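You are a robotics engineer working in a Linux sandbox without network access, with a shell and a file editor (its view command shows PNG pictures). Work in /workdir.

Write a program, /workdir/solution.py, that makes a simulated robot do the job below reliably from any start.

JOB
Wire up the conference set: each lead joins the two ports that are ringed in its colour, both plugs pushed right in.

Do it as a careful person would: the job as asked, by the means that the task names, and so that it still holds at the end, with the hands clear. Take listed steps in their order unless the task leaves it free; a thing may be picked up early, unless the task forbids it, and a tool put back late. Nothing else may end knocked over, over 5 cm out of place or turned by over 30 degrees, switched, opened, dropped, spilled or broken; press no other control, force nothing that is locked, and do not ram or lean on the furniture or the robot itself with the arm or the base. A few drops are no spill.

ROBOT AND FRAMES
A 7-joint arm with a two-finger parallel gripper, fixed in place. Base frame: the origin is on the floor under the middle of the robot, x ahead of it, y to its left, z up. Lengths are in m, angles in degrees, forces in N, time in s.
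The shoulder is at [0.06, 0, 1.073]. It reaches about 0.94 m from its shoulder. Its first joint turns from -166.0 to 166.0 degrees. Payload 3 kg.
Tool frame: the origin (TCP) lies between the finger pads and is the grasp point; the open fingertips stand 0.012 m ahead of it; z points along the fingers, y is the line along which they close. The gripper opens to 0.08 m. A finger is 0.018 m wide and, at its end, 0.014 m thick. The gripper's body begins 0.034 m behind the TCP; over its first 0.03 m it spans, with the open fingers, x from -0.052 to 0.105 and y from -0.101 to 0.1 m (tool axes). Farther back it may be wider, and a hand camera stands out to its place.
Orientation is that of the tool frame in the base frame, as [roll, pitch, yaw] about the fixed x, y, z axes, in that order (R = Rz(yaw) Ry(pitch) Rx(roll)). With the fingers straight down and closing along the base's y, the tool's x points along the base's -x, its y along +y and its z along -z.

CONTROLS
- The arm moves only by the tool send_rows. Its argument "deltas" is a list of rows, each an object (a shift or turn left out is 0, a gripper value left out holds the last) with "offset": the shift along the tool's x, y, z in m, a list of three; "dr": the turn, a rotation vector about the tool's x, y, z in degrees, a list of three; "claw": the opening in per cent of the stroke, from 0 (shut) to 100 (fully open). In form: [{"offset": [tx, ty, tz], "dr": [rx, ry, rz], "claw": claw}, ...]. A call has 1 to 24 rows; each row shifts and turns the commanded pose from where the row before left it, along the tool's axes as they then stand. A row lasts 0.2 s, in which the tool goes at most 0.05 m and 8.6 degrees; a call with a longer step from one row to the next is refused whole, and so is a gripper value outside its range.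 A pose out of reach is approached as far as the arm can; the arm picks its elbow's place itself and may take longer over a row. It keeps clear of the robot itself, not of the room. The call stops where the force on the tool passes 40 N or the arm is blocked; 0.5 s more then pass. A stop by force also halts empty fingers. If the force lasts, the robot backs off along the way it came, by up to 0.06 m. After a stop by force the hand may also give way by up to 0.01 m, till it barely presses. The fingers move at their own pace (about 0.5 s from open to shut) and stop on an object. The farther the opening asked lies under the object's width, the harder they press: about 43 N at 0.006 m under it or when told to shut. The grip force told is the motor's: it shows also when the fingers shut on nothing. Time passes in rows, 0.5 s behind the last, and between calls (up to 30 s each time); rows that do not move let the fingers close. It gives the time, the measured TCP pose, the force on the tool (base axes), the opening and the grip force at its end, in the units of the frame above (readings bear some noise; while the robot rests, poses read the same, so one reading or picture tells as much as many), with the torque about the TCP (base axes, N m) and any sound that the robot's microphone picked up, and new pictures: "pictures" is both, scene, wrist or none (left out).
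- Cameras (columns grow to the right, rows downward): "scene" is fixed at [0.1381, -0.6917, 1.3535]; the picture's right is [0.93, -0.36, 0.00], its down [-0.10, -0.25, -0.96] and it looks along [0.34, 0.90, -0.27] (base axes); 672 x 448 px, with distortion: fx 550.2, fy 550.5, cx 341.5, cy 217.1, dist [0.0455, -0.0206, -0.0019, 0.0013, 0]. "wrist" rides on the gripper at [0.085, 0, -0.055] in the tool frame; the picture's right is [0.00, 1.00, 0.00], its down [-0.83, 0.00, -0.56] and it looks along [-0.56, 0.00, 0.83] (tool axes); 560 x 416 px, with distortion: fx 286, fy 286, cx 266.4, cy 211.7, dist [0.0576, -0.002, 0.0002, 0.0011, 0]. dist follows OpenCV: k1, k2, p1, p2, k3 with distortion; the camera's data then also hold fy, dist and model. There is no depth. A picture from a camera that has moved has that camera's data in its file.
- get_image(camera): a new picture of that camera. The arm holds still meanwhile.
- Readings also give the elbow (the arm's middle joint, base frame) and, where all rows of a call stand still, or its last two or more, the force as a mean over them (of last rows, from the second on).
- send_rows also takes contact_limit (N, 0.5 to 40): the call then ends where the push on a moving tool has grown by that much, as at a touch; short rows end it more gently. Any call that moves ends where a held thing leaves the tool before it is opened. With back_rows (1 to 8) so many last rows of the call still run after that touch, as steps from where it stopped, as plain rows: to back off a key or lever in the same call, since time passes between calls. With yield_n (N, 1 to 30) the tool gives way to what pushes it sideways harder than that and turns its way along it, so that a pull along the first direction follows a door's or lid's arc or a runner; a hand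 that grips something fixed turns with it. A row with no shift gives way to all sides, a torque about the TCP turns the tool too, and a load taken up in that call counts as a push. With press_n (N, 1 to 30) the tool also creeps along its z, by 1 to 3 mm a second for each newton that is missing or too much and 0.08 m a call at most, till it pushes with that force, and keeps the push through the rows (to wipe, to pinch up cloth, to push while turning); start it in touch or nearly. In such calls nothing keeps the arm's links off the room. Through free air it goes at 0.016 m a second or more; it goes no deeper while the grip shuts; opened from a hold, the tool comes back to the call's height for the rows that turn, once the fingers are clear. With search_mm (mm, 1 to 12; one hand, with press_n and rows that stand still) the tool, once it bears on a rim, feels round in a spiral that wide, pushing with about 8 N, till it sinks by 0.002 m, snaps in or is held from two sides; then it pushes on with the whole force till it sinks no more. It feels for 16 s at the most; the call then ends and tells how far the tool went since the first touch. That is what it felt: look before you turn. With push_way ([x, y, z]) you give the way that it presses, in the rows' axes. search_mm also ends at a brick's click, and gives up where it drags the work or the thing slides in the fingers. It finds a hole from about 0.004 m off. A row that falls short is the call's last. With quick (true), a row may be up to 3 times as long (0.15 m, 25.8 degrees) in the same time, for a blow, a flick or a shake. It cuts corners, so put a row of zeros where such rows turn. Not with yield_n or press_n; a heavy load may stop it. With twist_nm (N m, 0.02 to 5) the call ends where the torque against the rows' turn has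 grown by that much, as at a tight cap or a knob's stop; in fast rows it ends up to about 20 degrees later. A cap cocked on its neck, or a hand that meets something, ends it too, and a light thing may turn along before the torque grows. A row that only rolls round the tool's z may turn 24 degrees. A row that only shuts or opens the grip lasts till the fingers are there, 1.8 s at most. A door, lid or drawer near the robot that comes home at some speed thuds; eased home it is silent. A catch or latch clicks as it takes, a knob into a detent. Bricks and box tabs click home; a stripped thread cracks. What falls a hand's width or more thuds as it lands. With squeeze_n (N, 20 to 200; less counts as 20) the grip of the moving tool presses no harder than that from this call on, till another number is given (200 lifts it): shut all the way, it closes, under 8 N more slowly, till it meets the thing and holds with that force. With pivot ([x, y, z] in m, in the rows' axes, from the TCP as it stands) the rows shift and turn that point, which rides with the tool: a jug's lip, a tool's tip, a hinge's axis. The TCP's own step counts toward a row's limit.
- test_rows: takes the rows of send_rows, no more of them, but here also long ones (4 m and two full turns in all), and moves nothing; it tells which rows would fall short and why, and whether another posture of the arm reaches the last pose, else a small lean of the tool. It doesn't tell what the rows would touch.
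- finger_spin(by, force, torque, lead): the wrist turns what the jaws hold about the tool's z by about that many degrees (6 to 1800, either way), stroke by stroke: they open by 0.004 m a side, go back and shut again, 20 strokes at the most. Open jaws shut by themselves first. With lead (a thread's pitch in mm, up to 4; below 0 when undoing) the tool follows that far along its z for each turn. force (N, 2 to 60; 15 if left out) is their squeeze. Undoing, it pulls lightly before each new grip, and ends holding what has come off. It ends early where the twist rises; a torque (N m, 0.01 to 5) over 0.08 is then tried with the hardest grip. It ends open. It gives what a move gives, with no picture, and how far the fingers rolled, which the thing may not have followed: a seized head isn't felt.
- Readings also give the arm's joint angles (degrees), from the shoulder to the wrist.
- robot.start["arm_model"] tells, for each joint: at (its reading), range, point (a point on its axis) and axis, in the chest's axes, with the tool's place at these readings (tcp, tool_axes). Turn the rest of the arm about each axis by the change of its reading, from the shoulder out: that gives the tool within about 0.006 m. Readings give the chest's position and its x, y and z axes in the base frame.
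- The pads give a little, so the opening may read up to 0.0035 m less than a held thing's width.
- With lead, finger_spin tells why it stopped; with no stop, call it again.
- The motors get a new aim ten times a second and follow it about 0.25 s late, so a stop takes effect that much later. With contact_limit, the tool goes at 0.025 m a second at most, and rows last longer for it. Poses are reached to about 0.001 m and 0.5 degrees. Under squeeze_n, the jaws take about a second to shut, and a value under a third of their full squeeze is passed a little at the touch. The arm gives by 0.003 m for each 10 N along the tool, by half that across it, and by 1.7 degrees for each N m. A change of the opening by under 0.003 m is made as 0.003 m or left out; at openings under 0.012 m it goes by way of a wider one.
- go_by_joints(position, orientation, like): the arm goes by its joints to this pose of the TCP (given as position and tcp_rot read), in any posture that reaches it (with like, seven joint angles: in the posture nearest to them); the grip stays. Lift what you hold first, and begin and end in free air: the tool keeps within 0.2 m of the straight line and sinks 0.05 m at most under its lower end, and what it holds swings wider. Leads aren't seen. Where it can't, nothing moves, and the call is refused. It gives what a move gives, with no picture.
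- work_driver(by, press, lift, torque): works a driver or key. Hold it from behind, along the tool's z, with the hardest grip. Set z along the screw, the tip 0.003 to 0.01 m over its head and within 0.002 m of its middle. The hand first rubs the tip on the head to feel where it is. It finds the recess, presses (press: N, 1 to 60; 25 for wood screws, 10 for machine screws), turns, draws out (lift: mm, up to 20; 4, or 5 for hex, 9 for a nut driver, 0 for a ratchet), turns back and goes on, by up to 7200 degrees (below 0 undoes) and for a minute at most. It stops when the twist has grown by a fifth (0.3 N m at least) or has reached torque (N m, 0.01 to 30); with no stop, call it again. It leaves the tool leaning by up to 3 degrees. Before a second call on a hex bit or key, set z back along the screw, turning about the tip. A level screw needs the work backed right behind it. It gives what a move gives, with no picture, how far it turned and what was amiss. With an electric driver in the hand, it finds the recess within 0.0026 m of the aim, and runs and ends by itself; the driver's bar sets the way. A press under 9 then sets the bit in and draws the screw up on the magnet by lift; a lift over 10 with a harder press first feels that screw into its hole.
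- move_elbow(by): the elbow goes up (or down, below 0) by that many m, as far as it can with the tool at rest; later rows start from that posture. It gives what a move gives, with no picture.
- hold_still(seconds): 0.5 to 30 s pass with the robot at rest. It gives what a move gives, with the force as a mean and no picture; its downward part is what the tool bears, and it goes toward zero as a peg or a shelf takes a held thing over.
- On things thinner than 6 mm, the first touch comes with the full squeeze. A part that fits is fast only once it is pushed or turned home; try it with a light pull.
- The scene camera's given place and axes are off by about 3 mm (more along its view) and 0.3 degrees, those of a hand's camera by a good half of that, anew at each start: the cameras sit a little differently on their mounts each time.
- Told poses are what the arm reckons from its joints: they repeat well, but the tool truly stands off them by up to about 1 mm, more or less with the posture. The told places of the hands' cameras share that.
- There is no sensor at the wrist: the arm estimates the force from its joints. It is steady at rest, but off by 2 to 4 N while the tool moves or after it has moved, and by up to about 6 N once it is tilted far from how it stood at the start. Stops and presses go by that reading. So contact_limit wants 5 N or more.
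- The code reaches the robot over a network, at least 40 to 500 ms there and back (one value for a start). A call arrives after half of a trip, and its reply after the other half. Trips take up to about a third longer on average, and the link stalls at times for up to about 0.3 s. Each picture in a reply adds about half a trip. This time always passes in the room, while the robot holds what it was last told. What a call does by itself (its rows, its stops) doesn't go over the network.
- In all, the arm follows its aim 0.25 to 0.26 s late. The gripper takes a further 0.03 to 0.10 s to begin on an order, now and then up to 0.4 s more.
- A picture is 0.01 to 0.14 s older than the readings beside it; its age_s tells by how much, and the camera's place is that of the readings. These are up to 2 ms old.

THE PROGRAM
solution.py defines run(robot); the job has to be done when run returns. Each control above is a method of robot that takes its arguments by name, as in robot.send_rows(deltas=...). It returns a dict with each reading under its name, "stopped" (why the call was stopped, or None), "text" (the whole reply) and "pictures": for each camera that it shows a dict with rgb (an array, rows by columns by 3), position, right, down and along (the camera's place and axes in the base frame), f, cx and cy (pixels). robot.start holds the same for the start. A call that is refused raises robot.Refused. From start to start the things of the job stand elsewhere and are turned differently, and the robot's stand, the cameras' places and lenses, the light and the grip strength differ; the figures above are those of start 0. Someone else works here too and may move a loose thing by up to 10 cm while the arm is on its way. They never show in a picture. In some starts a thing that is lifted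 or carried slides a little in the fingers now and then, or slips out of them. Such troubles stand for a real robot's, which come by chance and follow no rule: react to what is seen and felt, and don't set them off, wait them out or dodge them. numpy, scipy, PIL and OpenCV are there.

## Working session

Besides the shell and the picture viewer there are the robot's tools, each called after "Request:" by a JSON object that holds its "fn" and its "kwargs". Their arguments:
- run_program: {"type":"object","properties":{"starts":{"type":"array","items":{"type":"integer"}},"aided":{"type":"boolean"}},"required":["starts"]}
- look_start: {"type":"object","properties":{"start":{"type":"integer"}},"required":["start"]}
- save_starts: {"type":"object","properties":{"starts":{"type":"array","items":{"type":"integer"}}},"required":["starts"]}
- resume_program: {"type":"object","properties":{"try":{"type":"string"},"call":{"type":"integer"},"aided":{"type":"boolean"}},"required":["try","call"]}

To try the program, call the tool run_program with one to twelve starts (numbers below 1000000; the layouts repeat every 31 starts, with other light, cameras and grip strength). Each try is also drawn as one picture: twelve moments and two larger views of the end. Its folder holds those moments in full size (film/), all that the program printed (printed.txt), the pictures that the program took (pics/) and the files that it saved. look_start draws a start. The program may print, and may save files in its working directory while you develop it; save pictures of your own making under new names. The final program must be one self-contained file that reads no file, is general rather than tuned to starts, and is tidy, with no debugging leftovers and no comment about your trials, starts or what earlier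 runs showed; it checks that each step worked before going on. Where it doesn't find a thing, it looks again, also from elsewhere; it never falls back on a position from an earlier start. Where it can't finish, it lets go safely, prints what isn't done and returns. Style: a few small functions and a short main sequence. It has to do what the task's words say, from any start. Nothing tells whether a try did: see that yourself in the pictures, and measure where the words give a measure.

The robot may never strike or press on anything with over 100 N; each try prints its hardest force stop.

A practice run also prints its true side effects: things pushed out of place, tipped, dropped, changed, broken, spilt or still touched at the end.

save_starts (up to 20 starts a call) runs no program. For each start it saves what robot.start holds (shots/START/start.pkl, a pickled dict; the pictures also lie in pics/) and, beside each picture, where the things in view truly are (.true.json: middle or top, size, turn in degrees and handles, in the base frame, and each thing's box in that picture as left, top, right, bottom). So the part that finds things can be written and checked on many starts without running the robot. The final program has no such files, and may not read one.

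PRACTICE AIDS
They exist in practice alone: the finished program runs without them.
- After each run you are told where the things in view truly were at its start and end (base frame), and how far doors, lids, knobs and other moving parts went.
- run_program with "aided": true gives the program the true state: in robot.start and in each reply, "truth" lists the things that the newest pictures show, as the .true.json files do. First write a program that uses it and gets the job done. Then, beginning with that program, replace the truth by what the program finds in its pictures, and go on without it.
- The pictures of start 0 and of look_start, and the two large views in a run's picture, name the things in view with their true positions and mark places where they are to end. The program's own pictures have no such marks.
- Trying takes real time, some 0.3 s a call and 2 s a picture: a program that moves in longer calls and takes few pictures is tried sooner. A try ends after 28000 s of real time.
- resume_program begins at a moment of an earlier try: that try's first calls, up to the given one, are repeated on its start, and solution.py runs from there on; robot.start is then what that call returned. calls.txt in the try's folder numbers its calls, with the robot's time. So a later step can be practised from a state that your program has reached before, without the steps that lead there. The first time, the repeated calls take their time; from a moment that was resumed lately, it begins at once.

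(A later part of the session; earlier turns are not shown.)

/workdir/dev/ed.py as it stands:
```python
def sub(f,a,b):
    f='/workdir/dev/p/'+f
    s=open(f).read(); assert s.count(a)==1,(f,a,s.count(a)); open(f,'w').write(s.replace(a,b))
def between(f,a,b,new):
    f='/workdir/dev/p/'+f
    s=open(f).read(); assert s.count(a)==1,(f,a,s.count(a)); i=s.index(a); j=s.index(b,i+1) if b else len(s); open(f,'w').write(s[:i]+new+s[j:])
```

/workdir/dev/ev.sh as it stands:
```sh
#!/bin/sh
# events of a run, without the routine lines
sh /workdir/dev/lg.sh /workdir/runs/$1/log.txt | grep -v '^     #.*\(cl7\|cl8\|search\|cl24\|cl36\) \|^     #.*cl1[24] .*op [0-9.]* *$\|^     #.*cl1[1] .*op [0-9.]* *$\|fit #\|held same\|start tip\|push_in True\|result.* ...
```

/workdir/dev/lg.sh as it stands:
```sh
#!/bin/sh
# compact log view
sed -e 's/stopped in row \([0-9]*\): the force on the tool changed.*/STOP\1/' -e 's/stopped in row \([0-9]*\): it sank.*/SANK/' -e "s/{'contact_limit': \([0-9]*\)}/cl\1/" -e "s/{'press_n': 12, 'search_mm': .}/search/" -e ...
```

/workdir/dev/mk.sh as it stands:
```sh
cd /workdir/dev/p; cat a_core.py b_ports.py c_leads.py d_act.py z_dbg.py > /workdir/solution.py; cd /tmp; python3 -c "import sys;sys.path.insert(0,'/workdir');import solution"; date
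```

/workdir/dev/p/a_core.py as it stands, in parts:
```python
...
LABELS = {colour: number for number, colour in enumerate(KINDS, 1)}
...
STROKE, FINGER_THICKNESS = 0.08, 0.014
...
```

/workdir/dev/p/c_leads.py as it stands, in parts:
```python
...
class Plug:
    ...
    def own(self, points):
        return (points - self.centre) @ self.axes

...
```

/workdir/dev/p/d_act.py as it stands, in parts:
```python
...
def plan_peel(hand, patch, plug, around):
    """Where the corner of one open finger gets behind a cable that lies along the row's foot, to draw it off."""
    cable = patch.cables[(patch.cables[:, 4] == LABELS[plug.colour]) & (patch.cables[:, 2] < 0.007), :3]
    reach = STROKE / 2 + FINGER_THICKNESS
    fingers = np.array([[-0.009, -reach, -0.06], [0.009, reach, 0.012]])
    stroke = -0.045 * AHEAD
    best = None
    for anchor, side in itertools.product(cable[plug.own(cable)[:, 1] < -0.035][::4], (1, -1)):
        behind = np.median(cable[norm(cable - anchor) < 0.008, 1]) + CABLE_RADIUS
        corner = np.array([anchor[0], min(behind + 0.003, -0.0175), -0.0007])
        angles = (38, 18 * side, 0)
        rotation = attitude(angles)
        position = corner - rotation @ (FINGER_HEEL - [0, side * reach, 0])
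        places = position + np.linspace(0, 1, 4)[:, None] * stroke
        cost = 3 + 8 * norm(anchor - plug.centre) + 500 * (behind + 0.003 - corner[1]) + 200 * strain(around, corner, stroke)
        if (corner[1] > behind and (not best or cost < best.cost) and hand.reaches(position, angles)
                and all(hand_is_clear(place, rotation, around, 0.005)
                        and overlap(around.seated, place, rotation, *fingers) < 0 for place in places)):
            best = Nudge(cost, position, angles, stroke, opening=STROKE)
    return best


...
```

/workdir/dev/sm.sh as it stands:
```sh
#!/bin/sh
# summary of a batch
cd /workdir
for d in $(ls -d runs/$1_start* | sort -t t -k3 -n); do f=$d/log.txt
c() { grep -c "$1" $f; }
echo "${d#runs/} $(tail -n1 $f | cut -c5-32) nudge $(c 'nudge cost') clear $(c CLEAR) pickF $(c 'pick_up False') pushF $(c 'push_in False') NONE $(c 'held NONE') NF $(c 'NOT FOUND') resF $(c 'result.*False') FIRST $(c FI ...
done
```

```bash
cd /workdir && sh dev/ev.sh 017_start1 | cut -c1-200 | head -90
```

```text
== connect the yellow port of the hub 2.5  #36 t51
  found #52 (37.7 -94.9) [91.6] 
  grasp None
  nudge cost 0.36 hook tilt 20 at (41.7 -75.7 19.4) by (0.0 -30.4 0.0) plan 0
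  found #64 (42.5 -125.9) [105.6] 
  grasp cost 0.09 open 31 at (46.8 -124.7 14.9) [10.0 0.0 105.6]
  pick_up True op 17.9 plan 1
== connect the purple port of its device 2.5  #78 t133
  CLEAR yellow (457.9 -77.5)
  nudge cost 0.79 hook tilt 30 at (450.0 -60.2 19.9) by (0.0 -49.6 0.0) plan 2
  found #98 (338.1 -90.9 8.7) [-1.7 0.0 -76.2] 
  grasp None
  nudge cost 0.53 hook tilt 20 at (334.2 -72.1 19.4) by (0.0 -38.0 0.0) plan 3
  found #110 (339.9 -123.9 7.9) [-3.0 0.0 -87.6] 
  grasp cost 0.18 open 25 at (331.8 -124.2 19.7) [24.0 0.0 -87.6]
  pick_up True op 12.0 plan 4
    held CORRECTED 
  push_in False tip (-0.2 4.8 3.2) set()
  push_in False tip (-2.2 21.0 1.9) set()
    held CORRECTED 
  push_in False tip (1.5 20.5 -0.6) set()
  found #159 (383.1 -118.8) [-13.9] 
  grasp cost 0.27 open 25 at (381.0 -127.3 17.8) [27.0 0.0 -13.9]
  pick_up True op 12.2 plan 5
== connect the purple port of the hub 2.5  #175 t370
  found #183 (40.6 -96.8) [73.5] 
  grasp cost 0.79 open 21 at (44.9 -99.7 17.8) [10.0 -8.0 73.5]
  pick_up True op 12.3 plan 6
    held CORRECTED 
== connect the red port of the hub 2.5  #198 t419
  found #214 (-87.4 -88.8) [-107.5] 
  grasp None
  nudge cost 0.81 hook tilt 20 at (-95.0 -69.4 19.4) by (-15.0 -37.4 0.0) plan 7
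  found #226 (-99.4 -124.4) [-112.3] 
  grasp cost 0.41 open 25 at (-104.0 -122.5 17.9) [10.0 -0.0 -112.3]
  pick_up True op 12.0 plan 8
== connect the green port of the hub 2.5  #240 t500
  found #248 (-64.5 -150.4) [-102.7] 
  grasp cost 0.09 open 25 at (-68.9 -149.4 14.9) [10.0 0.0 -102.7]
  pick_up True op 12.0 plan 9
== connect the blue port of its device 2.5  #262 t542
  found #270 (514.2 -155.9) [-91.4] 
  grasp None
  nudge cost 3.31 PEEL tilt 38 at (429.3 -150.5 30.2) by (-0.0 -45.0 -0.0) plan 10
  found #280 (514.0 -155.9) [-91.6] 
  grasp None
  nudge cost 3.32 PEEL tilt 38 at (427.8 -150.5 30.2) by (-0.0 -45.0 -0.0) plan 11
  found #290 (514.3 -155.8) [-91.4] 
  grasp None
  nudge cost 3.29 PEEL tilt 38 at (431.7 -150.5 30.2) by (-0.0 -45.0 -0.0) plan 12
  found #300 (514.3 -155.9) [-91.4] 
  grasp None
  nudge cost 3.28 PEEL tilt 38 at (432.3 -150.5 30.2) by (-0.0 -45.0 -0.0) plan 13
  found #310 (514.5 -155.9) [-91.3] 
  grasp None
  nudge cost 3.31 PEEL tilt 38 at (429.1 -150.5 30.2) by (-0.0 -45.0 -0.0) plan 14
  found #320 (514.4 -155.8) [-91.3] 
  grasp None
  nudge cost 3.33 PEEL tilt 38 at (427.0 -150.5 30.2) by (-0.0 -45.0 -0.0) plan 15
== result the blue port of its device False
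== connect the blue port of the hub 2.5  #324 t672
  found #332 (108.1 -143.8) [88.2] 
  grasp cost 0.09 open 31 at (112.6 -143.9 14.9) [10.0 0.0 88.2]
  pick_up True op 17.9 plan 16
== connect the yellow port of its device 2.5  #346 t725
  found #354 (473.7 -129.7) [-87.1] 
  grasp cost 0.43 open 31 at (468.7 -130.8 17.9) [10.0 4.0 -87.1]
  pick_up True op 18.2 plan 17
== connect the red port of its device 2.5  #369 t778
  found #377 (-312.2 -59.6) [67.1] 
  grasp None
  nudge cost 0.88 hook tilt 20 at (-308.5 -39.2 19.4) by (0.0 -49.5 0.0) plan 18
  found #389 (-312.4 -103.4) [81.7] 
  grasp cost 0.27 open 25 at (-302.4 -104.8 19.0) [22.0 0.0 81.7]
  pick_up True op 12.0 plan 19
== connect the green port of its device 2.5  #403 t850
  found #411 (-396.8 -78.7) [70.4] 
  grasp None
  nudge cost 0.42 hook tilt 20 at (-393.0 -58.9 19.4) by (0.0 -29.6 0.0) plan 20
  found #423 (-403.4 -103.4) [72.2] 
  grasp cost 0.09 open 25 at (-389.2 -108.0 16.3) [27.0 0.0 72.2]
  pick_up True op 12.0 plan 21
  seated the blue port of its device None 
== connect the blue port of its device 4  #459 t959
  found #467 (334.0 -152.7) [-78.7] 
  grasp cost 3.36 open 24 at (321.4 -155.2 16.0) [22.0 0.0 -78.7]
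  pick_up True op 17.9 plan 22
END calls 503 real 1250 clock 1047 from 19:11:03
```

```bash
cd /workdir/dev && python3 - <<'E'
from ed import *
sub('d_act.py',"""    cable = patch.cables[(patch.cables[:, 4] == LABELS[plug.colour]) & (patch.cables[:, 2] < 0.007), :3]
    reach = STROKE / 2 + FINGER_THICKNESS
""","""    cable = patch.cables[(patch.cables[:, 4] == LABELS[plug.colour]) & (patch.cables[:, 2] < 0.007), :3]
    at_foot = cable[(plug.own(cable)[:, 1] < -0.035) & (cable[:, 1] > -0.05)]
    reach = STROKE / 2 + FINGER_THICKNESS
""")
sub('d_act.py',"itertools.product(cable[plug.own(cable)[:, 1] < -0.035][::4], (1, -1))","itertools.product(at_foot[::4], (1, -1))")
E
grep -h PEEL ../runs/01[5-9]_*/log.txt | cut -c1-120; sh mk.sh
```

```text
  nudge cost 3.31 PEEL tilt 38 at (429.3 -150.5 30.2) by (-0.0 -45.0 -0.0) plan 10
  nudge cost 3.32 PEEL tilt 38 at (427.8 -150.5 30.2) by (-0.0 -45.0 -0.0) plan 11
  nudge cost 3.29 PEEL tilt 38 at (431.7 -150.5 30.2) by (-0.0 -45.0 -0.0) plan 12
  nudge cost 3.28 PEEL tilt 38 at (432.3 -150.5 30.2) by (-0.0 -45.0 -0.0) plan 13
  nudge cost 3.31 PEEL tilt 38 at (429.1 -150.5 30.2) by (-0.0 -45.0 -0.0) plan 14
  nudge cost 3.33 PEEL tilt 38 at (427.0 -150.5 30.2) by (-0.0 -45.0 -0.0) plan 15
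  nudge cost 3.62 PEEL tilt 38 at (-211.3 -18.5 30.2) by (-0.0 -45.0 -0.0) plan 4
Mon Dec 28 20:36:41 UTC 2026
```

Request:
{"fn": "run_program", "kwargs": {"starts": [7,28,1,3,4,5,6,9,11,13,14,24], "aided": true}}

```text
start 7: the program ran to its end; ended at 803 s after 346 calls; force stops 0; side effects: none; picture: runs/021_start7/film.png
truly, at the start (base frame, m): green lead middle [0.265, 0.405, 0.93]; green plug middle [0.133, 0.584, 0.932], turned 32.0 degrees; green plug middle [0.418, 0.241, 0.932], turned -137.0 degrees; blue lead middle [0.604, 0.002, 0.929]; blue plug middle [0.478, 0.16, 0.932], turned 39.0 degrees; blue plug middle [0.731, -0.156, 0.932], turned -141.0 degrees; red lead middle [0.211, 0.439, 0.93]; red plug middle [0.086, 0.58, 0.932], turned 36.0 degrees; red plug middle [0.358, 0.322, 0.933], turned -121.0 degrees; yellow lead middle [0.648, 0.094, 0.928]; yellow plug middle [0.491, 0.268, 0.932], turned 42.0 degrees; yellow plug middle [0.805, -0.08, 0.932], turned -138.0 degrees; purple lead middle [0.495, 0.29, 0.929]; purple plug middle [0.332, 0.497, 0.932], turned 38.0 degrees; purple plug middle [0.655, 0.082, 0.933], turned -144.0 degrees; white cupboard right key middle [0.471, 0.099, 0.856], turned to 0.0 degrees (shut 0.0, open 90.0)
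truly, at the end (base frame, m): green lead middle [0.328, 0.386, 0.948]; green plug middle [0.331, 0.542, 0.974], turned -48.0 degrees; green plug middle [0.486, 0.366, 0.974], turned -49.0 degrees; blue lead middle [0.54, 0.155, 0.953]; blue plug middle [0.547, 0.293, 0.974], turned -48.0 degrees; blue plug middle [0.68, 0.143, 0.974], turned -49.0 degrees; red lead middle [0.392, 0.329, 0.953]; red plug middle [0.414, 0.448, 0.974], turned -49.0 degrees; red plug middle [0.517, 0.33, 0.974], turned -48.0 degrees; yellow lead middle [0.596, 0.087, 0.946]; yellow plug middle [0.581, 0.258, 0.974], turned -49.0 degrees; yellow plug middle [0.761, 0.054, 0.974], turned -49.0 degrees; purple lead middle [0.644, 0.026, 0.944]; purple plug middle [0.611, 0.221, 0.974], turned -48.0 degrees; purple plug middle [0.838, -0.037, 0.973], turned -49.0 degrees; white cupboard right key middle [0.471, 0.099, 0.856], turned to 0.0 degrees (shut 0.0, open 90.0)
truly, parts that move: white cupboard right key turns from 0 (shut) to 90 (open) degrees: 0 at the start, 0 to 0 on the way, 0 at the end

start 28: the program ran to its end; ended at 713 s after 359 calls; force stops 0; side effects: none; picture: runs/021_start28/film.png
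truly, at the start (base frame, m): green lead middle [0.297, 0.521, 0.928]; green plug middle [0.15, 0.691, 0.932], turned 41.0 degrees; green plug middle [0.445, 0.351, 0.932], turned -139.0 degrees; blue lead middle [0.663, 0.098, 0.929]; blue plug middle [0.518, 0.239, 0.932], turned 46.0 degrees; blue plug middle [0.808, -0.044, 0.932], turned -134.0 degrees; red lead middle [0.337, 0.594, 0.929]; red plug middle [0.254, 0.764, 0.932], turned 30.0 degrees; red plug middle [0.377, 0.412, 0.937], turned -179.0 degrees; yellow lead middle [0.665, 0.169, 0.928]; yellow plug middle [0.505, 0.34, 0.932], turned 43.0 degrees; yellow plug middle [0.825, -0.003, 0.932], turned -137.0 degrees; purple lead middle [0.563, 0.312, 0.929]; purple plug middle [0.359, 0.475, 0.935], turned 56.0 degrees; purple plug middle [0.751, 0.129, 0.932], turned -136.0 degrees
truly, at the end (base frame, m): green lead middle [0.365, 0.491, 0.949]; green plug middle [0.366, 0.648, 0.974], turned -49.0 degrees; green plug middle [0.521, 0.472, 0.974], turned -49.0 degrees; blue lead middle [0.576, 0.261, 0.953]; blue plug middle [0.583, 0.399, 0.974], turned -49.0 degrees; blue plug middle [0.715, 0.249, 0.974], turned -49.0 degrees; red lead middle [0.43, 0.434, 0.951]; red plug middle [0.449, 0.554, 0.974], turned -48.0 degrees; red plug middle [0.553, 0.436, 0.974], turned -49.0 degrees; yellow lead middle [0.629, 0.195, 0.946]; yellow plug middle [0.616, 0.364, 0.974], turned -49.0 degrees; yellow plug middle [0.796, 0.16, 0.973], turned -49.0 degrees; purple lead middle [0.677, 0.135, 0.944]; purple plug middle [0.646, 0.327, 0.973], turned -48.0 degrees; purple plug middle [0.874, 0.069, 0.973], turned -49.0 degrees; white cupboard right key middle [0.506, 0.205, 0.856], turned to 0.0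 degrees (shut 0.0, open 90.0)
truly, parts that move: white cupboard right key turns from 0 (shut) to 90 (open) degrees: 0 at the start, 0 to 0 on the way, 0 at the end; brown soil slides from 0 (shut) to 2 (open) mm: -0 at the start, -0 to -0 on the way, -0 at the end

start 1: the program ran to its end; ended at 855 s after 418 calls; force stops 0; side effects: none; picture: runs/021_start1/film.png
truly, at the start (base frame, m): green lead middle [0.38, 0.438, 0.928]; green plug middle [0.272, 0.636, 0.932], turned 29.0 degrees; green plug middle [0.488, 0.24, 0.932], turned -151.0 degrees; blue lead middle [0.736, -0.039, 0.929]; blue plug middle [0.606, 0.117, 0.932], turned 40.0 degrees; blue plug middle [0.865, -0.195, 0.932], turned -140.0 degrees; red lead middle [0.426, 0.473, 0.929]; red plug middle [0.337, 0.641, 0.932], turned 28.0 degrees; red plug middle [0.515, 0.305, 0.932], turned -152.0 degrees; yellow lead middle [0.76, 0.041, 0.93]; yellow plug middle [0.594, 0.204, 0.932], turned 43.0 degrees; yellow plug middle [0.916, -0.132, 0.932], turned -136.0 degrees; purple lead middle [0.656, 0.193, 0.929]; purple plug middle [0.481, 0.388, 0.932], turned 39.0 degrees; purple plug middle [0.819, -0.011, 0.935], turned -141.0 degrees
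truly, at the end (base frame, m): green lead middle [0.435, 0.351, 0.949]; green plug middle [0.437, 0.506, 0.974], turned -49.0 degrees; green plug middle [0.592, 0.331, 0.974], turned -49.0 degrees; blue lead middle [0.647, 0.118, 0.951]; blue plug middle [0.653, 0.256, 0.973], turned -48.0 degrees; blue plug middle [0.786, 0.107, 0.974], turned -49.0 degrees; red lead middle [0.497, 0.3, 0.951]; red plug middle [0.52, 0.413, 0.974], turned -49.0 degrees; red plug middle [0.623, 0.295, 0.974], turned -49.0 degrees; yellow lead middle [0.703, 0.049, 0.948]; yellow plug middle [0.687, 0.222, 0.974], turned -48.0 degrees; yellow plug middle [0.866, 0.019, 0.974], turned -50.0 degrees; purple lead middle [0.753, -0.012, 0.945]; purple plug middle [0.717, 0.185, 0.974], turned -48.0 degrees; purple plug middle [0.945, -0.072, 0.974], turned -49.0 degrees; small pot plant middle [0.207, 0.747, 1.035], turned 45.0 degrees
truly, parts that move: white cupboard right key turns from 0 (shut) to 90 (open) degrees: 0 at the start, 0 to 0 on the way, 0 at the end

start 3: the program ran to its end; ended at 691 s after 350 calls; force stops 0; side effects: none; picture: runs/021_start3/film.png
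truly, at the start (base frame, m): green lead middle [0.358, 0.377, 0.928]; green plug middle [0.215, 0.551, 0.932], turned 39.0 degrees; green plug middle [0.501, 0.203, 0.932], turned -141.0 degrees; blue lead middle [0.729, -0.029, 0.929]; blue plug middle [0.598, 0.125, 0.932], turned 40.0 degrees; blue plug middle [0.861, -0.183, 0.932], turned -140.0 degrees; red lead middle [0.372, 0.483, 0.929]; red plug middle [0.253, 0.631, 0.932], turned 38.0 degrees; red plug middle [0.487, 0.332, 0.932], turned -141.0 degrees; yellow lead middle [0.765, 0.024, 0.928]; yellow plug middle [0.599, 0.189, 0.932], turned 45.0 degrees; yellow plug middle [0.931, -0.141, 0.932], turned -135.0 degrees; purple lead middle [0.57, 0.263, 0.929]; purple plug middle [0.372, 0.431, 0.933], turned 63.0 degrees; purple plug middle [0.746, 0.069, 0.932], turned -138.0 degrees
truly, at the end (base frame, m): green lead middle [0.435, 0.35, 0.949]; green plug middle [0.437, 0.506, 0.974], turned -49.0 degrees; green plug middle [0.592, 0.331, 0.974], turned -49.0 degrees; blue lead middle [0.646, 0.119, 0.954]; blue plug middle [0.653, 0.257, 0.974], turned -49.0 degrees; blue plug middle [0.786, 0.107, 0.974], turned -49.0 degrees; red lead middle [0.497, 0.299, 0.952]; red plug middle [0.52, 0.413, 0.974], turned -48.0 degrees; red plug middle [0.623, 0.295, 0.974], turned -49.0 degrees; yellow lead middle [0.7, 0.053, 0.947]; yellow plug middle [0.687, 0.223, 0.974], turned -49.0 degrees; yellow plug middle [0.867, 0.019, 0.975], turned -49.0 degrees; purple lead middle [0.748, -0.007, 0.945]; purple plug middle [0.717, 0.186, 0.974], turned -48.0 degrees; purple plug middle [0.944, -0.073, 0.974], turned -50.0 degrees; white cupboard right key middle [0.577, 0.064, 0.856], turned to 0.0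 degrees (shut 0.0, open 90.0)
truly, parts that move: white cupboard right key turns from 0 (shut) to 90 (open) degrees: 0 at the start, 0 to 0 on the way, 0 at the end

start 4: the program ran to its end; ended at 765 s after 382 calls; force stops 0; side effects: none; picture: runs/021_start4/film.png
truly, at the start (base frame, m): green lead middle [0.342, 0.334, 0.928]; green plug middle [0.2, 0.509, 0.932], turned 39.0 degrees; green plug middle [0.483, 0.159, 0.932], turned -141.0 degrees; blue lead middle [0.702, -0.081, 0.929]; blue plug middle [0.568, 0.071, 0.932], turned 41.0 degrees; blue plug middle [0.836, -0.233, 0.932], turned -139.0 degrees; red lead middle [0.372, 0.398, 0.929]; red plug middle [0.255, 0.547, 0.932], turned 38.0 degrees; red plug middle [0.49, 0.248, 0.932], turned -142.0 degrees; yellow lead middle [0.733, -0.035, 0.928]; yellow plug middle [0.579, 0.141, 0.932], turned 41.0 degrees; yellow plug middle [0.887, -0.212, 0.932], turned -139.0 degrees; purple lead middle [0.697, 0.076, 0.928]; purple plug middle [0.54, 0.287, 0.932], turned 37.0 degrees; purple plug middle [0.854, -0.135, 0.932], turned -143.0 degrees; white cupboard right key middle [0.577, -0.007, 0.856], turned to 0.0 degrees (shut 0.0, open 90.0)
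truly, at the end (base frame, m): green lead middle [0.435, 0.279, 0.948]; green plug middle [0.437, 0.436, 0.974], turned -49.0 degrees; green plug middle [0.592, 0.26, 0.974], turned -49.0 degrees; blue lead middle [0.647, 0.048, 0.952]; blue plug middle [0.654, 0.186, 0.974], turned -49.0 degrees; blue plug middle [0.786, 0.036, 0.975], turned -48.0 degrees; red lead middle [0.498, 0.225, 0.951]; red plug middle [0.52, 0.342, 0.974], turned -48.0 degrees; red plug middle [0.624, 0.224, 0.974], turned -49.0 degrees; yellow lead middle [0.7, -0.017, 0.947]; yellow plug middle [0.687, 0.152, 0.974], turned -48.0 degrees; yellow plug middle [0.867, -0.052, 0.974], turned -48.0 degrees; purple lead middle [0.751, -0.082, 0.944]; purple plug middle [0.717, 0.115, 0.974], turned -49.0 degrees; purple plug middle [0.944, -0.143, 0.973], turned -51.0 degrees; small pot plant middle [0.207, 0.676, 1.035], turned 45.0 degrees
truly, parts that move: white cupboard right key turns from 0 (shut) to 90 (open) degrees: 0 at the start, 0 to 0 on the way, 0 at the end

start 5: the program ran to its end; ended at 786 s after 374 calls; force stops 2, the hardest at 44 N; side effects: none; picture: runs/021_start5/film.png
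truly, at the start (base frame, m): green lead middle [0.432, 0.384, 0.929]; green plug middle [0.317, 0.577, 0.932], turned 33.0 degrees; green plug middle [0.552, 0.195, 0.932], turned -139.0 degrees; blue lead middle [0.721, -0.024, 0.929]; blue plug middle [0.581, 0.123, 0.932], turned 44.0 degrees; blue plug middle [0.861, -0.17, 0.932], turned -136.0 degrees; red lead middle [0.388, 0.437, 0.93]; red plug middle [0.254, 0.571, 0.932], turned 42.0 degrees; red plug middle [0.529, 0.308, 0.932], turned -134.0 degrees; yellow lead middle [0.691, 0.141, 0.928]; yellow plug middle [0.56, 0.335, 0.932], turned 34.0 degrees; yellow plug middle [0.822, -0.054, 0.932], turned -146.0 degrees; purple lead middle [0.556, 0.233, 0.929]; purple plug middle [0.369, 0.412, 0.932], turned 35.0 degrees; purple plug middle [0.755, 0.063, 0.933], turned -130.0 degrees; white cupboard right key middle [0.577, 0.064, 0.856], turned to 0.0 degrees (shut 0.0, open 90.0)
truly, at the end (base frame, m): green lead middle [0.436, 0.349, 0.949]; green plug middle [0.437, 0.506, 0.974], turned -48.0 degrees; green plug middle [0.592, 0.331, 0.974], turned -49.0 degrees; blue lead middle [0.647, 0.119, 0.952]; blue plug middle [0.654, 0.257, 0.974], turned -49.0 degrees; blue plug middle [0.786, 0.107, 0.974], turned -49.0 degrees; red lead middle [0.497, 0.297, 0.952]; red plug middle [0.519, 0.412, 0.974], turned -48.0 degrees; red plug middle [0.623, 0.295, 0.974], turned -49.0 degrees; yellow lead middle [0.696, 0.059, 0.949]; yellow plug middle [0.687, 0.223, 0.974], turned -48.0 degrees; yellow plug middle [0.867, 0.019, 0.974], turned -49.0 degrees; purple lead middle [0.751, -0.009, 0.944]; purple plug middle [0.717, 0.186, 0.974], turned -48.0 degrees; purple plug middle [0.944, -0.072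, 0.974], turned -51.0 degrees; white cupboard right key middle [0.577, 0.064, 0.856], turned to 0.0 degrees (shut 0.0, open 90.0)
truly, parts that move: white cupboard right key turns from 0 (shut) to 90 (open) degrees: 0 at the start, 0 to 0 on the way, 0 at the end

start 6: the program ran to its end; ended at 629 s after 364 calls; force stops 0; side effects: none; picture: runs/021_start6/film.png
truly, at the start (base frame, m): green lead middle [0.368, 0.52, 0.929]; green plug middle [0.26, 0.717, 0.932], turned 29.0 degrees; green plug middle [0.479, 0.325, 0.932], turned -146.0 degrees; blue lead middle [0.682, 0.069, 0.929]; blue plug middle [0.558, 0.229, 0.932], turned 38.0 degrees; blue plug middle [0.807, -0.09, 0.932], turned -142.0 degrees; red lead middle [0.334, 0.525, 0.929]; red plug middle [0.207, 0.666, 0.932], turned 44.0 degrees; red plug middle [0.475, 0.4, 0.932], turned -125.0 degrees; yellow lead middle [0.721, 0.126, 0.928]; yellow plug middle [0.56, 0.296, 0.932], turned 44.0 degrees; yellow plug middle [0.883, -0.044, 0.932], turned -136.0 degrees; purple lead middle [0.616, 0.288, 0.928]; purple plug middle [0.432, 0.476, 0.932], turned 44.0 degrees; purple plug middle [0.8, 0.1, 0.932], turned -136.0 degrees
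truly, at the end (base frame, m): green lead middle [0.399, 0.457, 0.948]; green plug middle [0.401, 0.613, 0.974], turned -49.0 degrees; green plug middle [0.556, 0.437, 0.974], turned -49.0 degrees; blue lead middle [0.611, 0.225, 0.952]; blue plug middle [0.618, 0.363, 0.974], turned -48.0 degrees; blue plug middle [0.749, 0.213, 0.974], turned -49.0 degrees; red lead middle [0.462, 0.401, 0.953]; red plug middle [0.484, 0.519, 0.974], turned -49.0 degrees; red plug middle [0.588, 0.401, 0.974], turned -48.0 degrees; yellow lead middle [0.665, 0.16, 0.946]; yellow plug middle [0.651, 0.329, 0.974], turned -48.0 degrees; yellow plug middle [0.831, 0.125, 0.974], turned -49.0 degrees; purple lead middle [0.717, 0.096, 0.944]; purple plug middle [0.682, 0.292, 0.974], turned -49.0 degrees; purple plug middle [0.909, 0.034, 0.973], turned -49.0 degrees; white cupboard right key middle [0.541, 0.17, 0.856], turned to 0.0 degrees (shut 0.0, open 90.0)
truly, parts that move: white cupboard right key turns from 0 (shut) to 90 (open) degrees: 0 at the start, 0 to 0 on the way, 0 at the end

start 9: the program ran to its end; ended at 733 s after 369 calls; force stops 0; side effects: none; picture: runs/021_start9/film.png
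truly, at the start (base frame, m): green lead middle [0.341, 0.462, 0.928]; green plug middle [0.197, 0.635, 0.932], turned 40.0 degrees; green plug middle [0.486, 0.29, 0.932], turned -140.0 degrees; blue lead middle [0.701, 0.064, 0.929]; blue plug middle [0.568, 0.217, 0.932], turned 41.0 degrees; blue plug middle [0.834, -0.088, 0.932], turned -139.0 degrees; red lead middle [0.347, 0.541, 0.929]; red plug middle [0.24, 0.699, 0.932], turned 34.0 degrees; red plug middle [0.454, 0.384, 0.932], turned -146.0 degrees; yellow lead middle [0.712, 0.174, 0.928]; yellow plug middle [0.554, 0.347, 0.932], turned 43.0 degrees; yellow plug middle [0.875, 0.005, 0.932], turned -137.0 degrees; purple lead middle [0.557, 0.395, 0.928]; purple plug middle [0.392, 0.599, 0.932], turned 39.0 degrees; purple plug middle [0.723, 0.191, 0.932], turned -139.0 degrees; white cupboard right key middle [0.541, 0.17, 0.856], turned to 0.0 degrees (shut 0.0, open 90.0)
truly, at the end (base frame, m): green lead middle [0.4, 0.456, 0.949]; green plug middle [0.402, 0.612, 0.974], turned -49.0 degrees; green plug middle [0.556, 0.437, 0.974], turned -49.0 degrees; blue lead middle [0.612, 0.225, 0.952]; blue plug middle [0.618, 0.363, 0.974], turned -48.0 degrees; blue plug middle [0.751, 0.213, 0.974], turned -49.0 degrees; red lead middle [0.462, 0.404, 0.952]; red plug middle [0.484, 0.519, 0.974], turned -49.0 degrees; red plug middle [0.588, 0.401, 0.974], turned -49.0 degrees; yellow lead middle [0.665, 0.16, 0.946]; yellow plug middle [0.651, 0.329, 0.974], turned -48.0 degrees; yellow plug middle [0.831, 0.125, 0.974], turned -49.0 degrees; purple lead middle [0.717, 0.095, 0.944]; purple plug middle [0.682, 0.292, 0.974], turned -49.0 degrees; purple plug middle [0.909, 0.034, 0.973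], turned -49.0 degrees; white cupboard right key middle [0.541, 0.17, 0.856], turned to 0.0 degrees (shut 0.0, open 90.0)
truly, parts that move: white cupboard right key turns from 0 (shut) to 90 (open) degrees: 0 at the start, 0 to 0 on the way, 0 at the end

start 11: the program ran to its end; ended at 856 s after 347 calls; force stops 1, the hardest at 40 N; side effects: none; picture: runs/021_start11/film.png
truly, at the start (base frame, m): green lead middle [0.351, 0.387, 0.928]; green plug middle [0.211, 0.563, 0.932], turned 39.0 degrees; green plug middle [0.491, 0.211, 0.932], turned -141.0 degrees; blue lead middle [0.739, -0.036, 0.929]; blue plug middle [0.602, 0.112, 0.932], turned 43.0 degrees; blue plug middle [0.877, -0.185, 0.932], turned -137.0 degrees; red lead middle [0.384, 0.413, 0.929]; red plug middle [0.269, 0.565, 0.932], turned 37.0 degrees; red plug middle [0.499, 0.262, 0.932], turned -143.0 degrees; yellow lead middle [0.75, 0.075, 0.928]; yellow plug middle [0.575, 0.231, 0.932], turned 49.0 degrees; yellow plug middle [0.923, -0.083, 0.932], turned -132.0 degrees; purple lead middle [0.561, 0.272, 0.929]; purple plug middle [0.377, 0.46, 0.932], turned 43.0 degrees; purple plug middle [0.739, 0.078, 0.933], turned -140.0 degrees
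truly, at the end (base frame, m): green lead middle [0.435, 0.35, 0.949]; green plug middle [0.437, 0.506, 0.974], turned -49.0 degrees; blue lead middle [0.647, 0.119, 0.953]; blue plug middle [0.654, 0.257, 0.974], turned -49.0 degrees; blue plug middle [0.786, 0.107, 0.974], turned -49.0 degrees; red lead middle [0.497, 0.299, 0.952]; red plug middle [0.52, 0.413, 0.974], turned -49.0 degrees; red plug middle [0.623, 0.295, 0.974], turned -49.0 degrees; yellow lead middle [0.702, 0.051, 0.946]; yellow plug middle [0.687, 0.223, 0.974], turned -49.0 degrees; yellow plug middle [0.867, 0.019, 0.974], turned -49.0 degrees; purple lead middle [0.75, -0.011, 0.945]; purple plug middle [0.716, 0.185, 0.974], turned -48.0 degrees; purple plug middle [0.945, -0.072, 0.974], turned -49.0 degrees; white cupboard right key middle [0.577, 0.064, 0.856], turned to 0.0 degrees (shut 0.0, open 90.0)
truly, parts that move: white cupboard right key turns from 0 (shut) to 90 (open) degrees: 0 at the start, 0 to 0 on the way, 0 at the end

start 13: the program ran to its end; ended at 859 s after 367 calls; force stops 0; side effects: none; picture: runs/021_start13/film.png
truly, at the start (base frame, m): green lead middle [0.283, 0.439, 0.928]; green plug middle [0.131, 0.605, 0.932], turned 43.0 degrees; green plug middle [0.435, 0.273, 0.932], turned -138.0 degrees; blue lead middle [0.661, 0.025, 0.929]; blue plug middle [0.52, 0.17, 0.932], turned 44.0 degrees; blue plug middle [0.803, -0.12, 0.932], turned -136.0 degrees; red lead middle [0.347, 0.532, 0.929]; red plug middle [0.215, 0.668, 0.932], turned 45.0 degrees; red plug middle [0.491, 0.409, 0.933], turned -125.0 degrees; yellow lead middle [0.679, 0.12, 0.928]; yellow plug middle [0.509, 0.281, 0.932], turned 47.0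 degrees; yellow plug middle [0.85, -0.041, 0.932], turned -133.0 degrees; purple lead middle [0.571, 0.292, 0.928]; purple plug middle [0.402, 0.493, 0.932], turned 41.0 degrees; purple plug middle [0.743, 0.093, 0.932], turned -139.0 degrees
truly, at the end (base frame, m): green lead middle [0.364, 0.421, 0.949]; green plug middle [0.366, 0.577, 0.974], turned -49.0 degrees; green plug middle [0.521, 0.402, 0.974], turned -49.0 degrees; blue lead middle [0.576, 0.189, 0.954]; blue plug middle [0.583, 0.328, 0.974], turned -48.0 degrees; blue plug middle [0.715, 0.178, 0.974], turned -49.0 degrees; red lead middle [0.429, 0.364, 0.951]; red plug middle [0.449, 0.483, 0.974], turned -49.0 degrees; red plug middle [0.553, 0.366, 0.974], turned -49.0 degrees; yellow lead middle [0.63, 0.124, 0.947]; yellow plug middle [0.616, 0.293, 0.974], turned -48.0 degrees; yellow plug middle [0.796, 0.089, 0.974], turned -49.0 degrees; purple lead middle [0.677, 0.064, 0.945]; purple plug middle [0.646, 0.256, 0.974], turned -48.0 degrees; purple plug middle [0.874, -0.002, 0.974], turned -49.0 degrees; white cupboard right key middle [0.506, 0.134, 0.856], turned to 0.0 degrees (shut 0.0, open 90.0)
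truly, parts that move: white cupboard right key turns from 0 (shut) to 90 (open) degrees: 0 at the start, 0 to 0 on the way, 0 at the end

start 14: the program ran to its end; ended at 814 s after 372 calls; force stops 0; side effects: none; picture: runs/021_start14/film.png
truly, at the start (base frame, m): green lead middle [0.331, 0.419, 0.928]; green plug middle [0.183, 0.588, 0.932], turned 41.0 degrees; green plug middle [0.479, 0.25, 0.932], turned -139.0 degrees; blue lead middle [0.693, 0.0, 0.929]; blue plug middle [0.561, 0.153, 0.932], turned 41.0 degrees; blue plug middle [0.824, -0.154, 0.932], turned -139.0 degrees; red lead middle [0.386, 0.459, 0.929]; red plug middle [0.278, 0.615, 0.932], turned 35.0 degrees; red plug middle [0.495, 0.303, 0.932], turned -145.0 degrees; yellow lead middle [0.718, 0.084, 0.928]; yellow plug middle [0.557, 0.253, 0.932], turned 44.0 degrees; yellow plug middle [0.881, -0.085, 0.932], turned -136.0 degrees; purple lead middle [0.611, 0.262, 0.928]; purple plug middle [0.435, 0.457, 0.932], turned 42.0 degrees; purple plug middle [0.787, 0.066, 0.932], turned -138.0 degrees
truly, at the end (base frame, m): green lead middle [0.4, 0.385, 0.948]; green plug middle [0.401, 0.542, 0.974], turned -48.0 degrees; green plug middle [0.556, 0.366, 0.974], turned -49.0 degrees; blue lead middle [0.611, 0.154, 0.952]; blue plug middle [0.618, 0.293, 0.974], turned -49.0 degrees; blue plug middle [0.75, 0.143, 0.974], turned -49.0 degrees; red lead middle [0.462, 0.334, 0.952]; red plug middle [0.484, 0.448, 0.974], turned -49.0 degrees; red plug middle [0.588, 0.33, 0.974], turned -48.0 degrees; yellow lead middle [0.664, 0.09, 0.947]; yellow plug middle [0.651, 0.258, 0.974], turned -48.0 degrees; yellow plug middle [0.831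, 0.054, 0.974], turned -49.0 degrees; purple lead middle [0.716, 0.025, 0.944]; purple plug middle [0.682, 0.221, 0.974], turned -48.0 degrees; purple plug middle [0.909, -0.037, 0.973], turned -49.0 degrees; white cupboard right key middle [0.541, 0.099, 0.856], turned to 0.0 degrees (shut 0.0, open 90.0)
truly, parts that move: white cupboard right key turns from 0 (shut) to 90 (open) degrees: 0 at the start, 0 to 0 on the way, 0 at the end

start 24: the program ran to its end; ended at 847 s after 399 calls; force stops 1, the hardest at 40 N; side effects: none; picture: runs/021_start24/film.png
truly, at the start (base frame, m): green lead middle [0.333, 0.487, 0.928]; green plug middle [0.189, 0.659, 0.932], turned 40.0 degrees; green plug middle [0.478, 0.314, 0.932], turned -140.0 degrees; blue lead middle [0.688, 0.065, 0.929]; blue plug middle [0.554, 0.216, 0.932], turned 42.0 degrees; blue plug middle [0.823, -0.087, 0.932], turned -138.0 degrees; red lead middle [0.347, 0.601, 0.929]; red plug middle [0.254, 0.767, 0.932], turned 29.0 degrees; red plug middle [0.44, 0.436, 0.932], turned -151.0 degrees; yellow lead middle [0.629, 0.223, 0.929]; yellow plug middle [0.548, 0.431, 0.933], turned 8.0 degrees; yellow plug middle [0.791, 0.061, 0.932], turned -128.0 degrees; purple lead middle [0.572, 0.369, 0.928]; purple plug middle [0.401, 0.567, 0.932], turned 41.0 degrees; purple plug middle [0.741, 0.17, 0.932], turned -141.0 degrees
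truly, at the end (base frame, m): green lead middle [0.4, 0.456, 0.949]; green plug middle [0.401, 0.613, 0.974], turned -49.0 degrees; green plug middle [0.556, 0.437, 0.974], turned -49.0 degrees; blue lead middle [0.611, 0.225, 0.952]; blue plug middle [0.618, 0.364, 0.974], turned -49.0 degrees; blue plug middle [0.75, 0.213, 0.974], turned -49.0 degrees; red lead middle [0.461, 0.405, 0.952]; red plug middle [0.484, 0.519, 0.974], turned -49.0 degrees; red plug middle [0.588, 0.401, 0.974], turned -49.0 degrees; yellow lead middle [0.664, 0.161, 0.947]; yellow plug middle [0.651, 0.329, 0.974], turned -48.0 degrees; yellow plug middle [0.831, 0.125, 0.974], turned -49.0 degrees; purple lead middle [0.716, 0.095, 0.944]; purple plug middle [0.682, 0.291, 0.974], turned -48.0 degrees; purple plug middle [0.908, 0.033, 0.973], turned -50.0 degrees; white cupboard right key middle [0.541, 0.17, 0.856], turned to 0.0 degrees (shut 0.0, open 90.0)
truly, parts that move: white cupboard right key turns from 0 (shut) to 90 (open) degrees: 0 at the start, 0 to 0 on the way, 0 at the end; brown soil slides from 0 (shut) to 2 (open) mm: -0 at the start, -0 to -0 on the way, -0 at the end
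```

```bash
cd /workdir; sh dev/sm.sh 021; cp -r dev/p dev/p_old4
```

```text
021_start1 calls 418 real 1147 clock 85 nudge 7 clear 1 pickF 0 pushF 0 NONE 0 NF 0 resF 1 FIRST 0 carry 0 pop 0 CH 0 short 0 srch 7 left 0 10/10  0
021_start3 calls 350 real 1029 clock 69 nudge 4 clear 1 pickF 0 pushF 0 NONE 0 NF 0 resF 0 FIRST 0 carry 0 pop 0 CH 0 short 0 srch 7 left 0 10/10  0
021_start4 calls 382 real 1020 clock 76 nudge 3 clear 0 pickF 0 pushF 0 NONE 0 NF 0 resF 1 FIRST 0 carry 0 pop 0 CH 0 short 0 srch 7 left 0 10/10  0
021_start5 calls 374 real 1251 clock 78 nudge 5 clear 1 pickF 0 pushF 0 NONE 0 NF 0 resF 0 FIRST 1 carry 0 pop 0 CH 0 short 0 srch 9 left 0 10/10  0
021_start6 calls 364 real 901 clock 629 nudge 5 clear 0 pickF 0 pushF 0 NONE 0 NF 0 resF 0 FIRST 0 carry 0 pop 0 CH 0 short 0 srch 3 left 0 10/10  0
021_start7 calls 346 real 1095 clock 80 nudge 3 clear 1 pickF 0 pushF 0 NONE 0 NF 0 resF 0 FIRST 0 carry 0 pop 0 CH 0 short 0 srch 7 left 0 10/10  0
021_start9 calls 369 real 1077 clock 73 nudge 5 clear 1 pickF 0 pushF 0 NONE 0 NF 0 resF 0 FIRST 0 carry 0 pop 0 CH 0 short 0 srch 6 left 0 10/10  0
021_start11 calls 347 real 1195 clock 85 nudge 3 clear 1 pickF 0 pushF 0 NONE 0 NF 0 resF 0 FIRST 0 carry 0 pop 0 CH 0 short 0 srch 8 left 0 10/10  0
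021_start13 calls 367 real 1157 clock 85 nudge 4 clear 2 pickF 0 pushF 0 NONE 0 NF 0 resF 0 FIRST 1 carry 0 pop 0 CH 0 short 0 srch 8 left 0 10/10  0
021_start14 calls 372 real 1136 clock 81 nudge 5 clear 1 pickF 0 pushF 0 NONE 0 NF 0 resF 0 FIRST 0 carry 0 pop 0 CH 0 short 0 srch 7 left 0 10/10  0
021_start24 calls 399 real 1184 clock 84 nudge 8 clear 1 pickF 0 pushF 0 NONE 0 NF 0 resF 0 FIRST 0 carry 0 pop 0 CH 0 short 0 srch 6 left 0 10/10  0
021_start28 calls 359 real 1078 clock 71 nudge 3 clear 0 pickF 0 pushF 0 NONE 0 NF 0 resF 0 FIRST 0 carry 0 pop 0 CH 0 short 0 srch 7 left 0 10/10  0
```

```bash
cd /workdir && grep -l "left the tool\|leaves the tool\|slipped" runs/*/log.txt | head; grep -h "stopped" runs/0[12]*/log.txt | sed 's/.*op [0-9.-]* *//' | sed 's/[0-9][0-9.]*/N/g' | cut -c1-90 | sort | uniq -c | sort -rn | head -20; ls runs/021_start5; cat runs/021_start5/printed.txt | head
```

```text
runs/010_start0/log.txt
runs/015_start21/log.txt
    955 stopped in row N: the force on the tool changed by as much as was asked; the commanded pos
    432 snap stopped in row N: the force on the tool changed by as much as was asked; the commande
    272 stopped in row N: it sank and bears again, or is held from two sides; the commanded pose i
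    185 stopped in row N: the force on the tool passed its limit at N N (the readings are from aft
     57 snap stopped in row N: it sank and bears again, or is held from two sides; the commanded p
     46 snap stopped in row N: the force on the tool passed its limit at N N (the readings are fro
     35 stopped in row N: the arm was blocked (hand on something outside); the commanded pose is n
      4 stopped in row N: the arm was blocked; the commanded pose is now the measured one 
      2 stopped in row N: the held thing left the tool; the commanded pose is now the measured one
calls.txt
film
film.png
frame.pkl
held_001.pkl
held_002.pkl
held_003.pkl
held_004.pkl
held_005.pkl
held_006.pkl
held_007.pkl
held_008.pkl
held_009.pkl
held_010.pkl
log.txt
pics
plan_000.png
plan_001.png
plan_002.png
plan_003.png
plan_004.png
plan_005.png
plan_006.png
plan_007.png
plan_008.png
plan_009.png
plan_010.png
plan_011.png
plan_012.png
plan_013.png
plan_014.png
printed.txt
solution.py
truth.txt
```

```bash
cd /workdir && grep -c "pick_up False" runs/01[4-7]_*/log.txt | grep -v ":0"; grep -h -B3 "pick_up False" runs/01[5-7]_*/log.txt | cut -c1-170 | head -50
```

```text
runs/015_start20/log.txt:1
runs/015_start25/log.txt:6
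runs/017_start29/log.txt:1
  grasp cost 1.31 open 24 at (301.5 -142.6 16.0) [22.0 0.0 -86.3]
    fit #212 d (-0.5 0.3 -0.0) [0.0 -0.0 -0.2] match 0.97 pitch 0.0 TRUE-est (0.4 -1.8 -0.9) pitch 0 yaw -86
     #214 {'contact_limit': 8} (297.9 -142.6 27.7) F [0.1 -1.3 3.2] op 24.8  stopped in row 6: the force on the tool changed by as much as was asked; the commanded pose n
  pick_up False op 25.0 plan 8
--
== connect the green port of the hub 2.5  #203 t370
  found #211 (-78.0 -183.3 6.5) [0.0 0.0 -115.6] TRUE-est (0.4 -1.1 -1.3) pitch 0 yaw -115
  grasp cost 0.09 open 25 at (-82.0 -181.3 14.9) [10.0 0.0 -115.6]
  pick_up False op 24.8 plan 9
  found #219 (-78.1 -183.0 6.5) [0.0 0.0 -115.6] TRUE-est (0.6 -1.3 -1.3) pitch 0 yaw -115
  grasp cost 0.09 open 25 at (-82.1 -181.1 14.9) [10.0 0.0 -115.6]
  pick_up False op 24.8 plan 10
  found #227 (-78.1 -183.1 6.5) [0.0 0.0 -115.6] TRUE-est (0.6 -1.2 -1.3) pitch 0 yaw -115
  grasp cost 0.09 open 25 at (-82.2 -181.1 14.9) [10.0 0.0 -115.6]
  pick_up False op 24.8 plan 11
  found #235 (-78.0 -183.1 6.5) [0.0 0.0 -115.5] TRUE-est (0.5 -1.3 -1.3) pitch 0 yaw -115
  grasp cost 0.09 open 25 at (-82.1 -181.1 14.9) [10.0 0.0 -115.5]
  pick_up False op 24.8 plan 12
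  found #243 (-77.8 -183.0 6.5) [0.0 0.0 -115.5] TRUE-est (0.3 -1.3 -1.3) pitch 0 yaw -115
  grasp cost 0.09 open 25 at (-81.9 -181.1 14.9) [10.0 0.0 -115.5]
  pick_up False op 24.8 plan 13
  found #251 (-78.1 -183.1 6.5) [0.0 0.0 -115.5] TRUE-est (0.6 -1.2 -1.3) pitch 0 yaw -115
  grasp cost 0.09 open 25 at (-82.1 -181.1 14.9) [10.0 0.0 -115.5]
  pick_up False op 24.8 plan 14
--
  grasp cost 1.56 open 24 at (524.7 -158.7 17.5) [22.0 4.0 -89.8]
    fit #213 d (-0.2 0.3 -0.0) [0.0 0.0 -0.1] match 0.96 pitch 0.0 TRUE-est (-0.1 -0.4 -0.5) pitch 0 yaw -90
     #215 {'contact_limit': 8} (522.6 -158.4 25.2) F [0.3 -1.5 2.0] op 25.1  stopped in row 7: the force on the tool changed by as much as was asked; the commanded pose n
  pick_up False op 25.1 plan 8
```

```bash
cd /workdir && grep -B8 -A14 "left the tool" runs/015_start21/log.txt | cut -c1-170; cat runs/021_start5/calls.txt | head -5 | cut -c1-200
```

```text
     #57 {'contact_limit': 7} (-142.4 -97.9 24.8) F [-1.8 -1.0 0.3] op 0.0   
     #58 {'press_n': 6} (-190.5 -123.7 24.8) F [3.2 -0.2 4.7] op 0.0   
     #60 {'contact_limit': 12} (-169.8 -112.1 89.9) F [-1.6 -0.5 -0.3] op 0.0   
  found #66 (-176.7 -116.4 6.5) [0.0 0.0 92.1] TRUE-est (0.4 -0.0 -1.5) pitch 0 yaw 92
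  grasp cost 0.29 open 27 at (-172.2 -116.2 14.9) [10.0 0.0 92.1]
    fit #68 d (-0.7 -0.4 -0.0) [-0.0 0.0 0.0] match 0.96 pitch -0.0 TRUE-est (0.0 0.6 -1.4) pitch 0 yaw 92
     #70 {'contact_limit': 8} (-171.8 -116.2 14.2) F [0.5 -1.7 0.5] op 27.0   
  pick_up True op 18.0 plan 1
     #72 {'contact_limit': 14} (-171.8 -116.7 43.5) F [-0.7 -2.0 -1.9] op 0.0  stopped in row 2: the held thing left the tool; the commanded pose is now the measured one 
  found #84 (-177.1 -118.2 6.5) [0.0 0.0 92.5] TRUE-est (0.3 -0.4 -1.5) pitch 0 yaw 92
  grasp cost 0.49 open 27 at (-177.7 -118.2 14.9) [10.0 0.0 92.5]
    fit #86 d (-0.5 -0.4 -0.0) [-0.0 0.0 0.4] match 0.96 pitch -0.0 TRUE-est (-0.1 0.1 -1.4) pitch 0 yaw 92
     #88 {'contact_limit': 8} (-176.9 -117.6 14.4) F [0.7 -1.4 -0.4] op 27.0   
  pick_up True op 18.0 plan 2
     #90 {'contact_limit': 14} (-114.8 -52.6 79.7) F [-0.5 -0.5 0.2] op 18.0   
    fit #91 d (-0.6 -0.0 -0.3) [-0.5 0.0 0.0] match 0.99 pitch -0.5 TRUE-est (1.0 -1.0 -0.4) pitch 0 yaw 0
    held same TRUE-est (0.4 -1.0 -0.8) pitch 0 yaw 0 nominal pitch 0.0 sample 1
  start tip (0.7 -3.4 0.1) [-0.0 0.0 -0.2]
     #94 {'contact_limit': 7} (-79.5 -21.2 56.4) F [-0.6 -5.2 0.2] op 18.0   
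     #95 {'contact_limit': 24} (-80.0 -14.5 56.3) F [-0.2 -4.9 -0.9] op 18.0 snap stopped in row 15: the force on the tool changed by as much as was asked; the commanded 
  push_in True tip (0.7 13.1 0.3) {'snap'}
== result the yellow port of the hub True
== connect the purple port of its device 2.5  #98 t151
1 2.3 s send_rows
2 2.4 s get_image
3 4.6 s send_rows
4 4.7 s get_image
5 6.8 s send_rows
```

```bash
cd /workdir/dev/p && awk 'length>120{print FILENAME":"FNR": "length}' a_core.py b_ports.py c_leads.py d_act.py; python3 -m pyflakes ../../solution.py 2>&1 | head; grep -n "CAMERA_PLACE\|FREE_ROWS\|NEAR_ROW\|ROOM_BESIDE" a_core.py b_ports.py c_leads.py d_act.py | cut -c1-120
```

```text
a_core.py:232: 122
b_ports.py:29: 121
c_leads.py:38: 121
c_leads.py:107: 122
c_leads.py:116: 126
d_act.py:89: 126
d_act.py:113: 134
d_act.py:126: 125
d_act.py:144: 132
d_act.py:165: 125
d_act.py:184: 132
d_act.py:197: 130
d_act.py:326: 143
d_act.py:459: 121
d_act.py:460: 123
python3.13: No module named pyflakes
a_core.py:40:ROOM_BESIDE_ROW, LEAST_SLACK, NEAR_ROW = 0.23, 0.105, -0.1
a_core.py:47:CAMERA_PLACE = np.array([0.085, 0., -0.055])
a_core.py:48:FREE_ROWS = 300
a_core.py:276:            position = camera + inward * aside * RIGHT - attitude(angles) @ CAMERA_PLACE
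b_ports.py:175:    hand.left_bound = min(port.centre[0] for port in measured) - ROOM_BESIDE_ROW
c_leads.py:107:    seen = [((spots > 0) & (spots < [view.labels.shape[1] - 1, FREE_ROWS])).all(-1) for view, spots in zi
d_act.py:184:    for dx, y in itertools.product(np.arange(-0.06, 0.061, 0.015), {min(plug.centre[1], NEAR_ROW), -0.122, 
d_act.py:383:        rows, columns = np.nonzero(thickness[:FREE_ROWS] > 0.008)
d_act.py:454:                     and place[1] > NEAR_ROW + 0.007 and abs(place[0] - middle) < (0.09 if place[1] < -0.02
```

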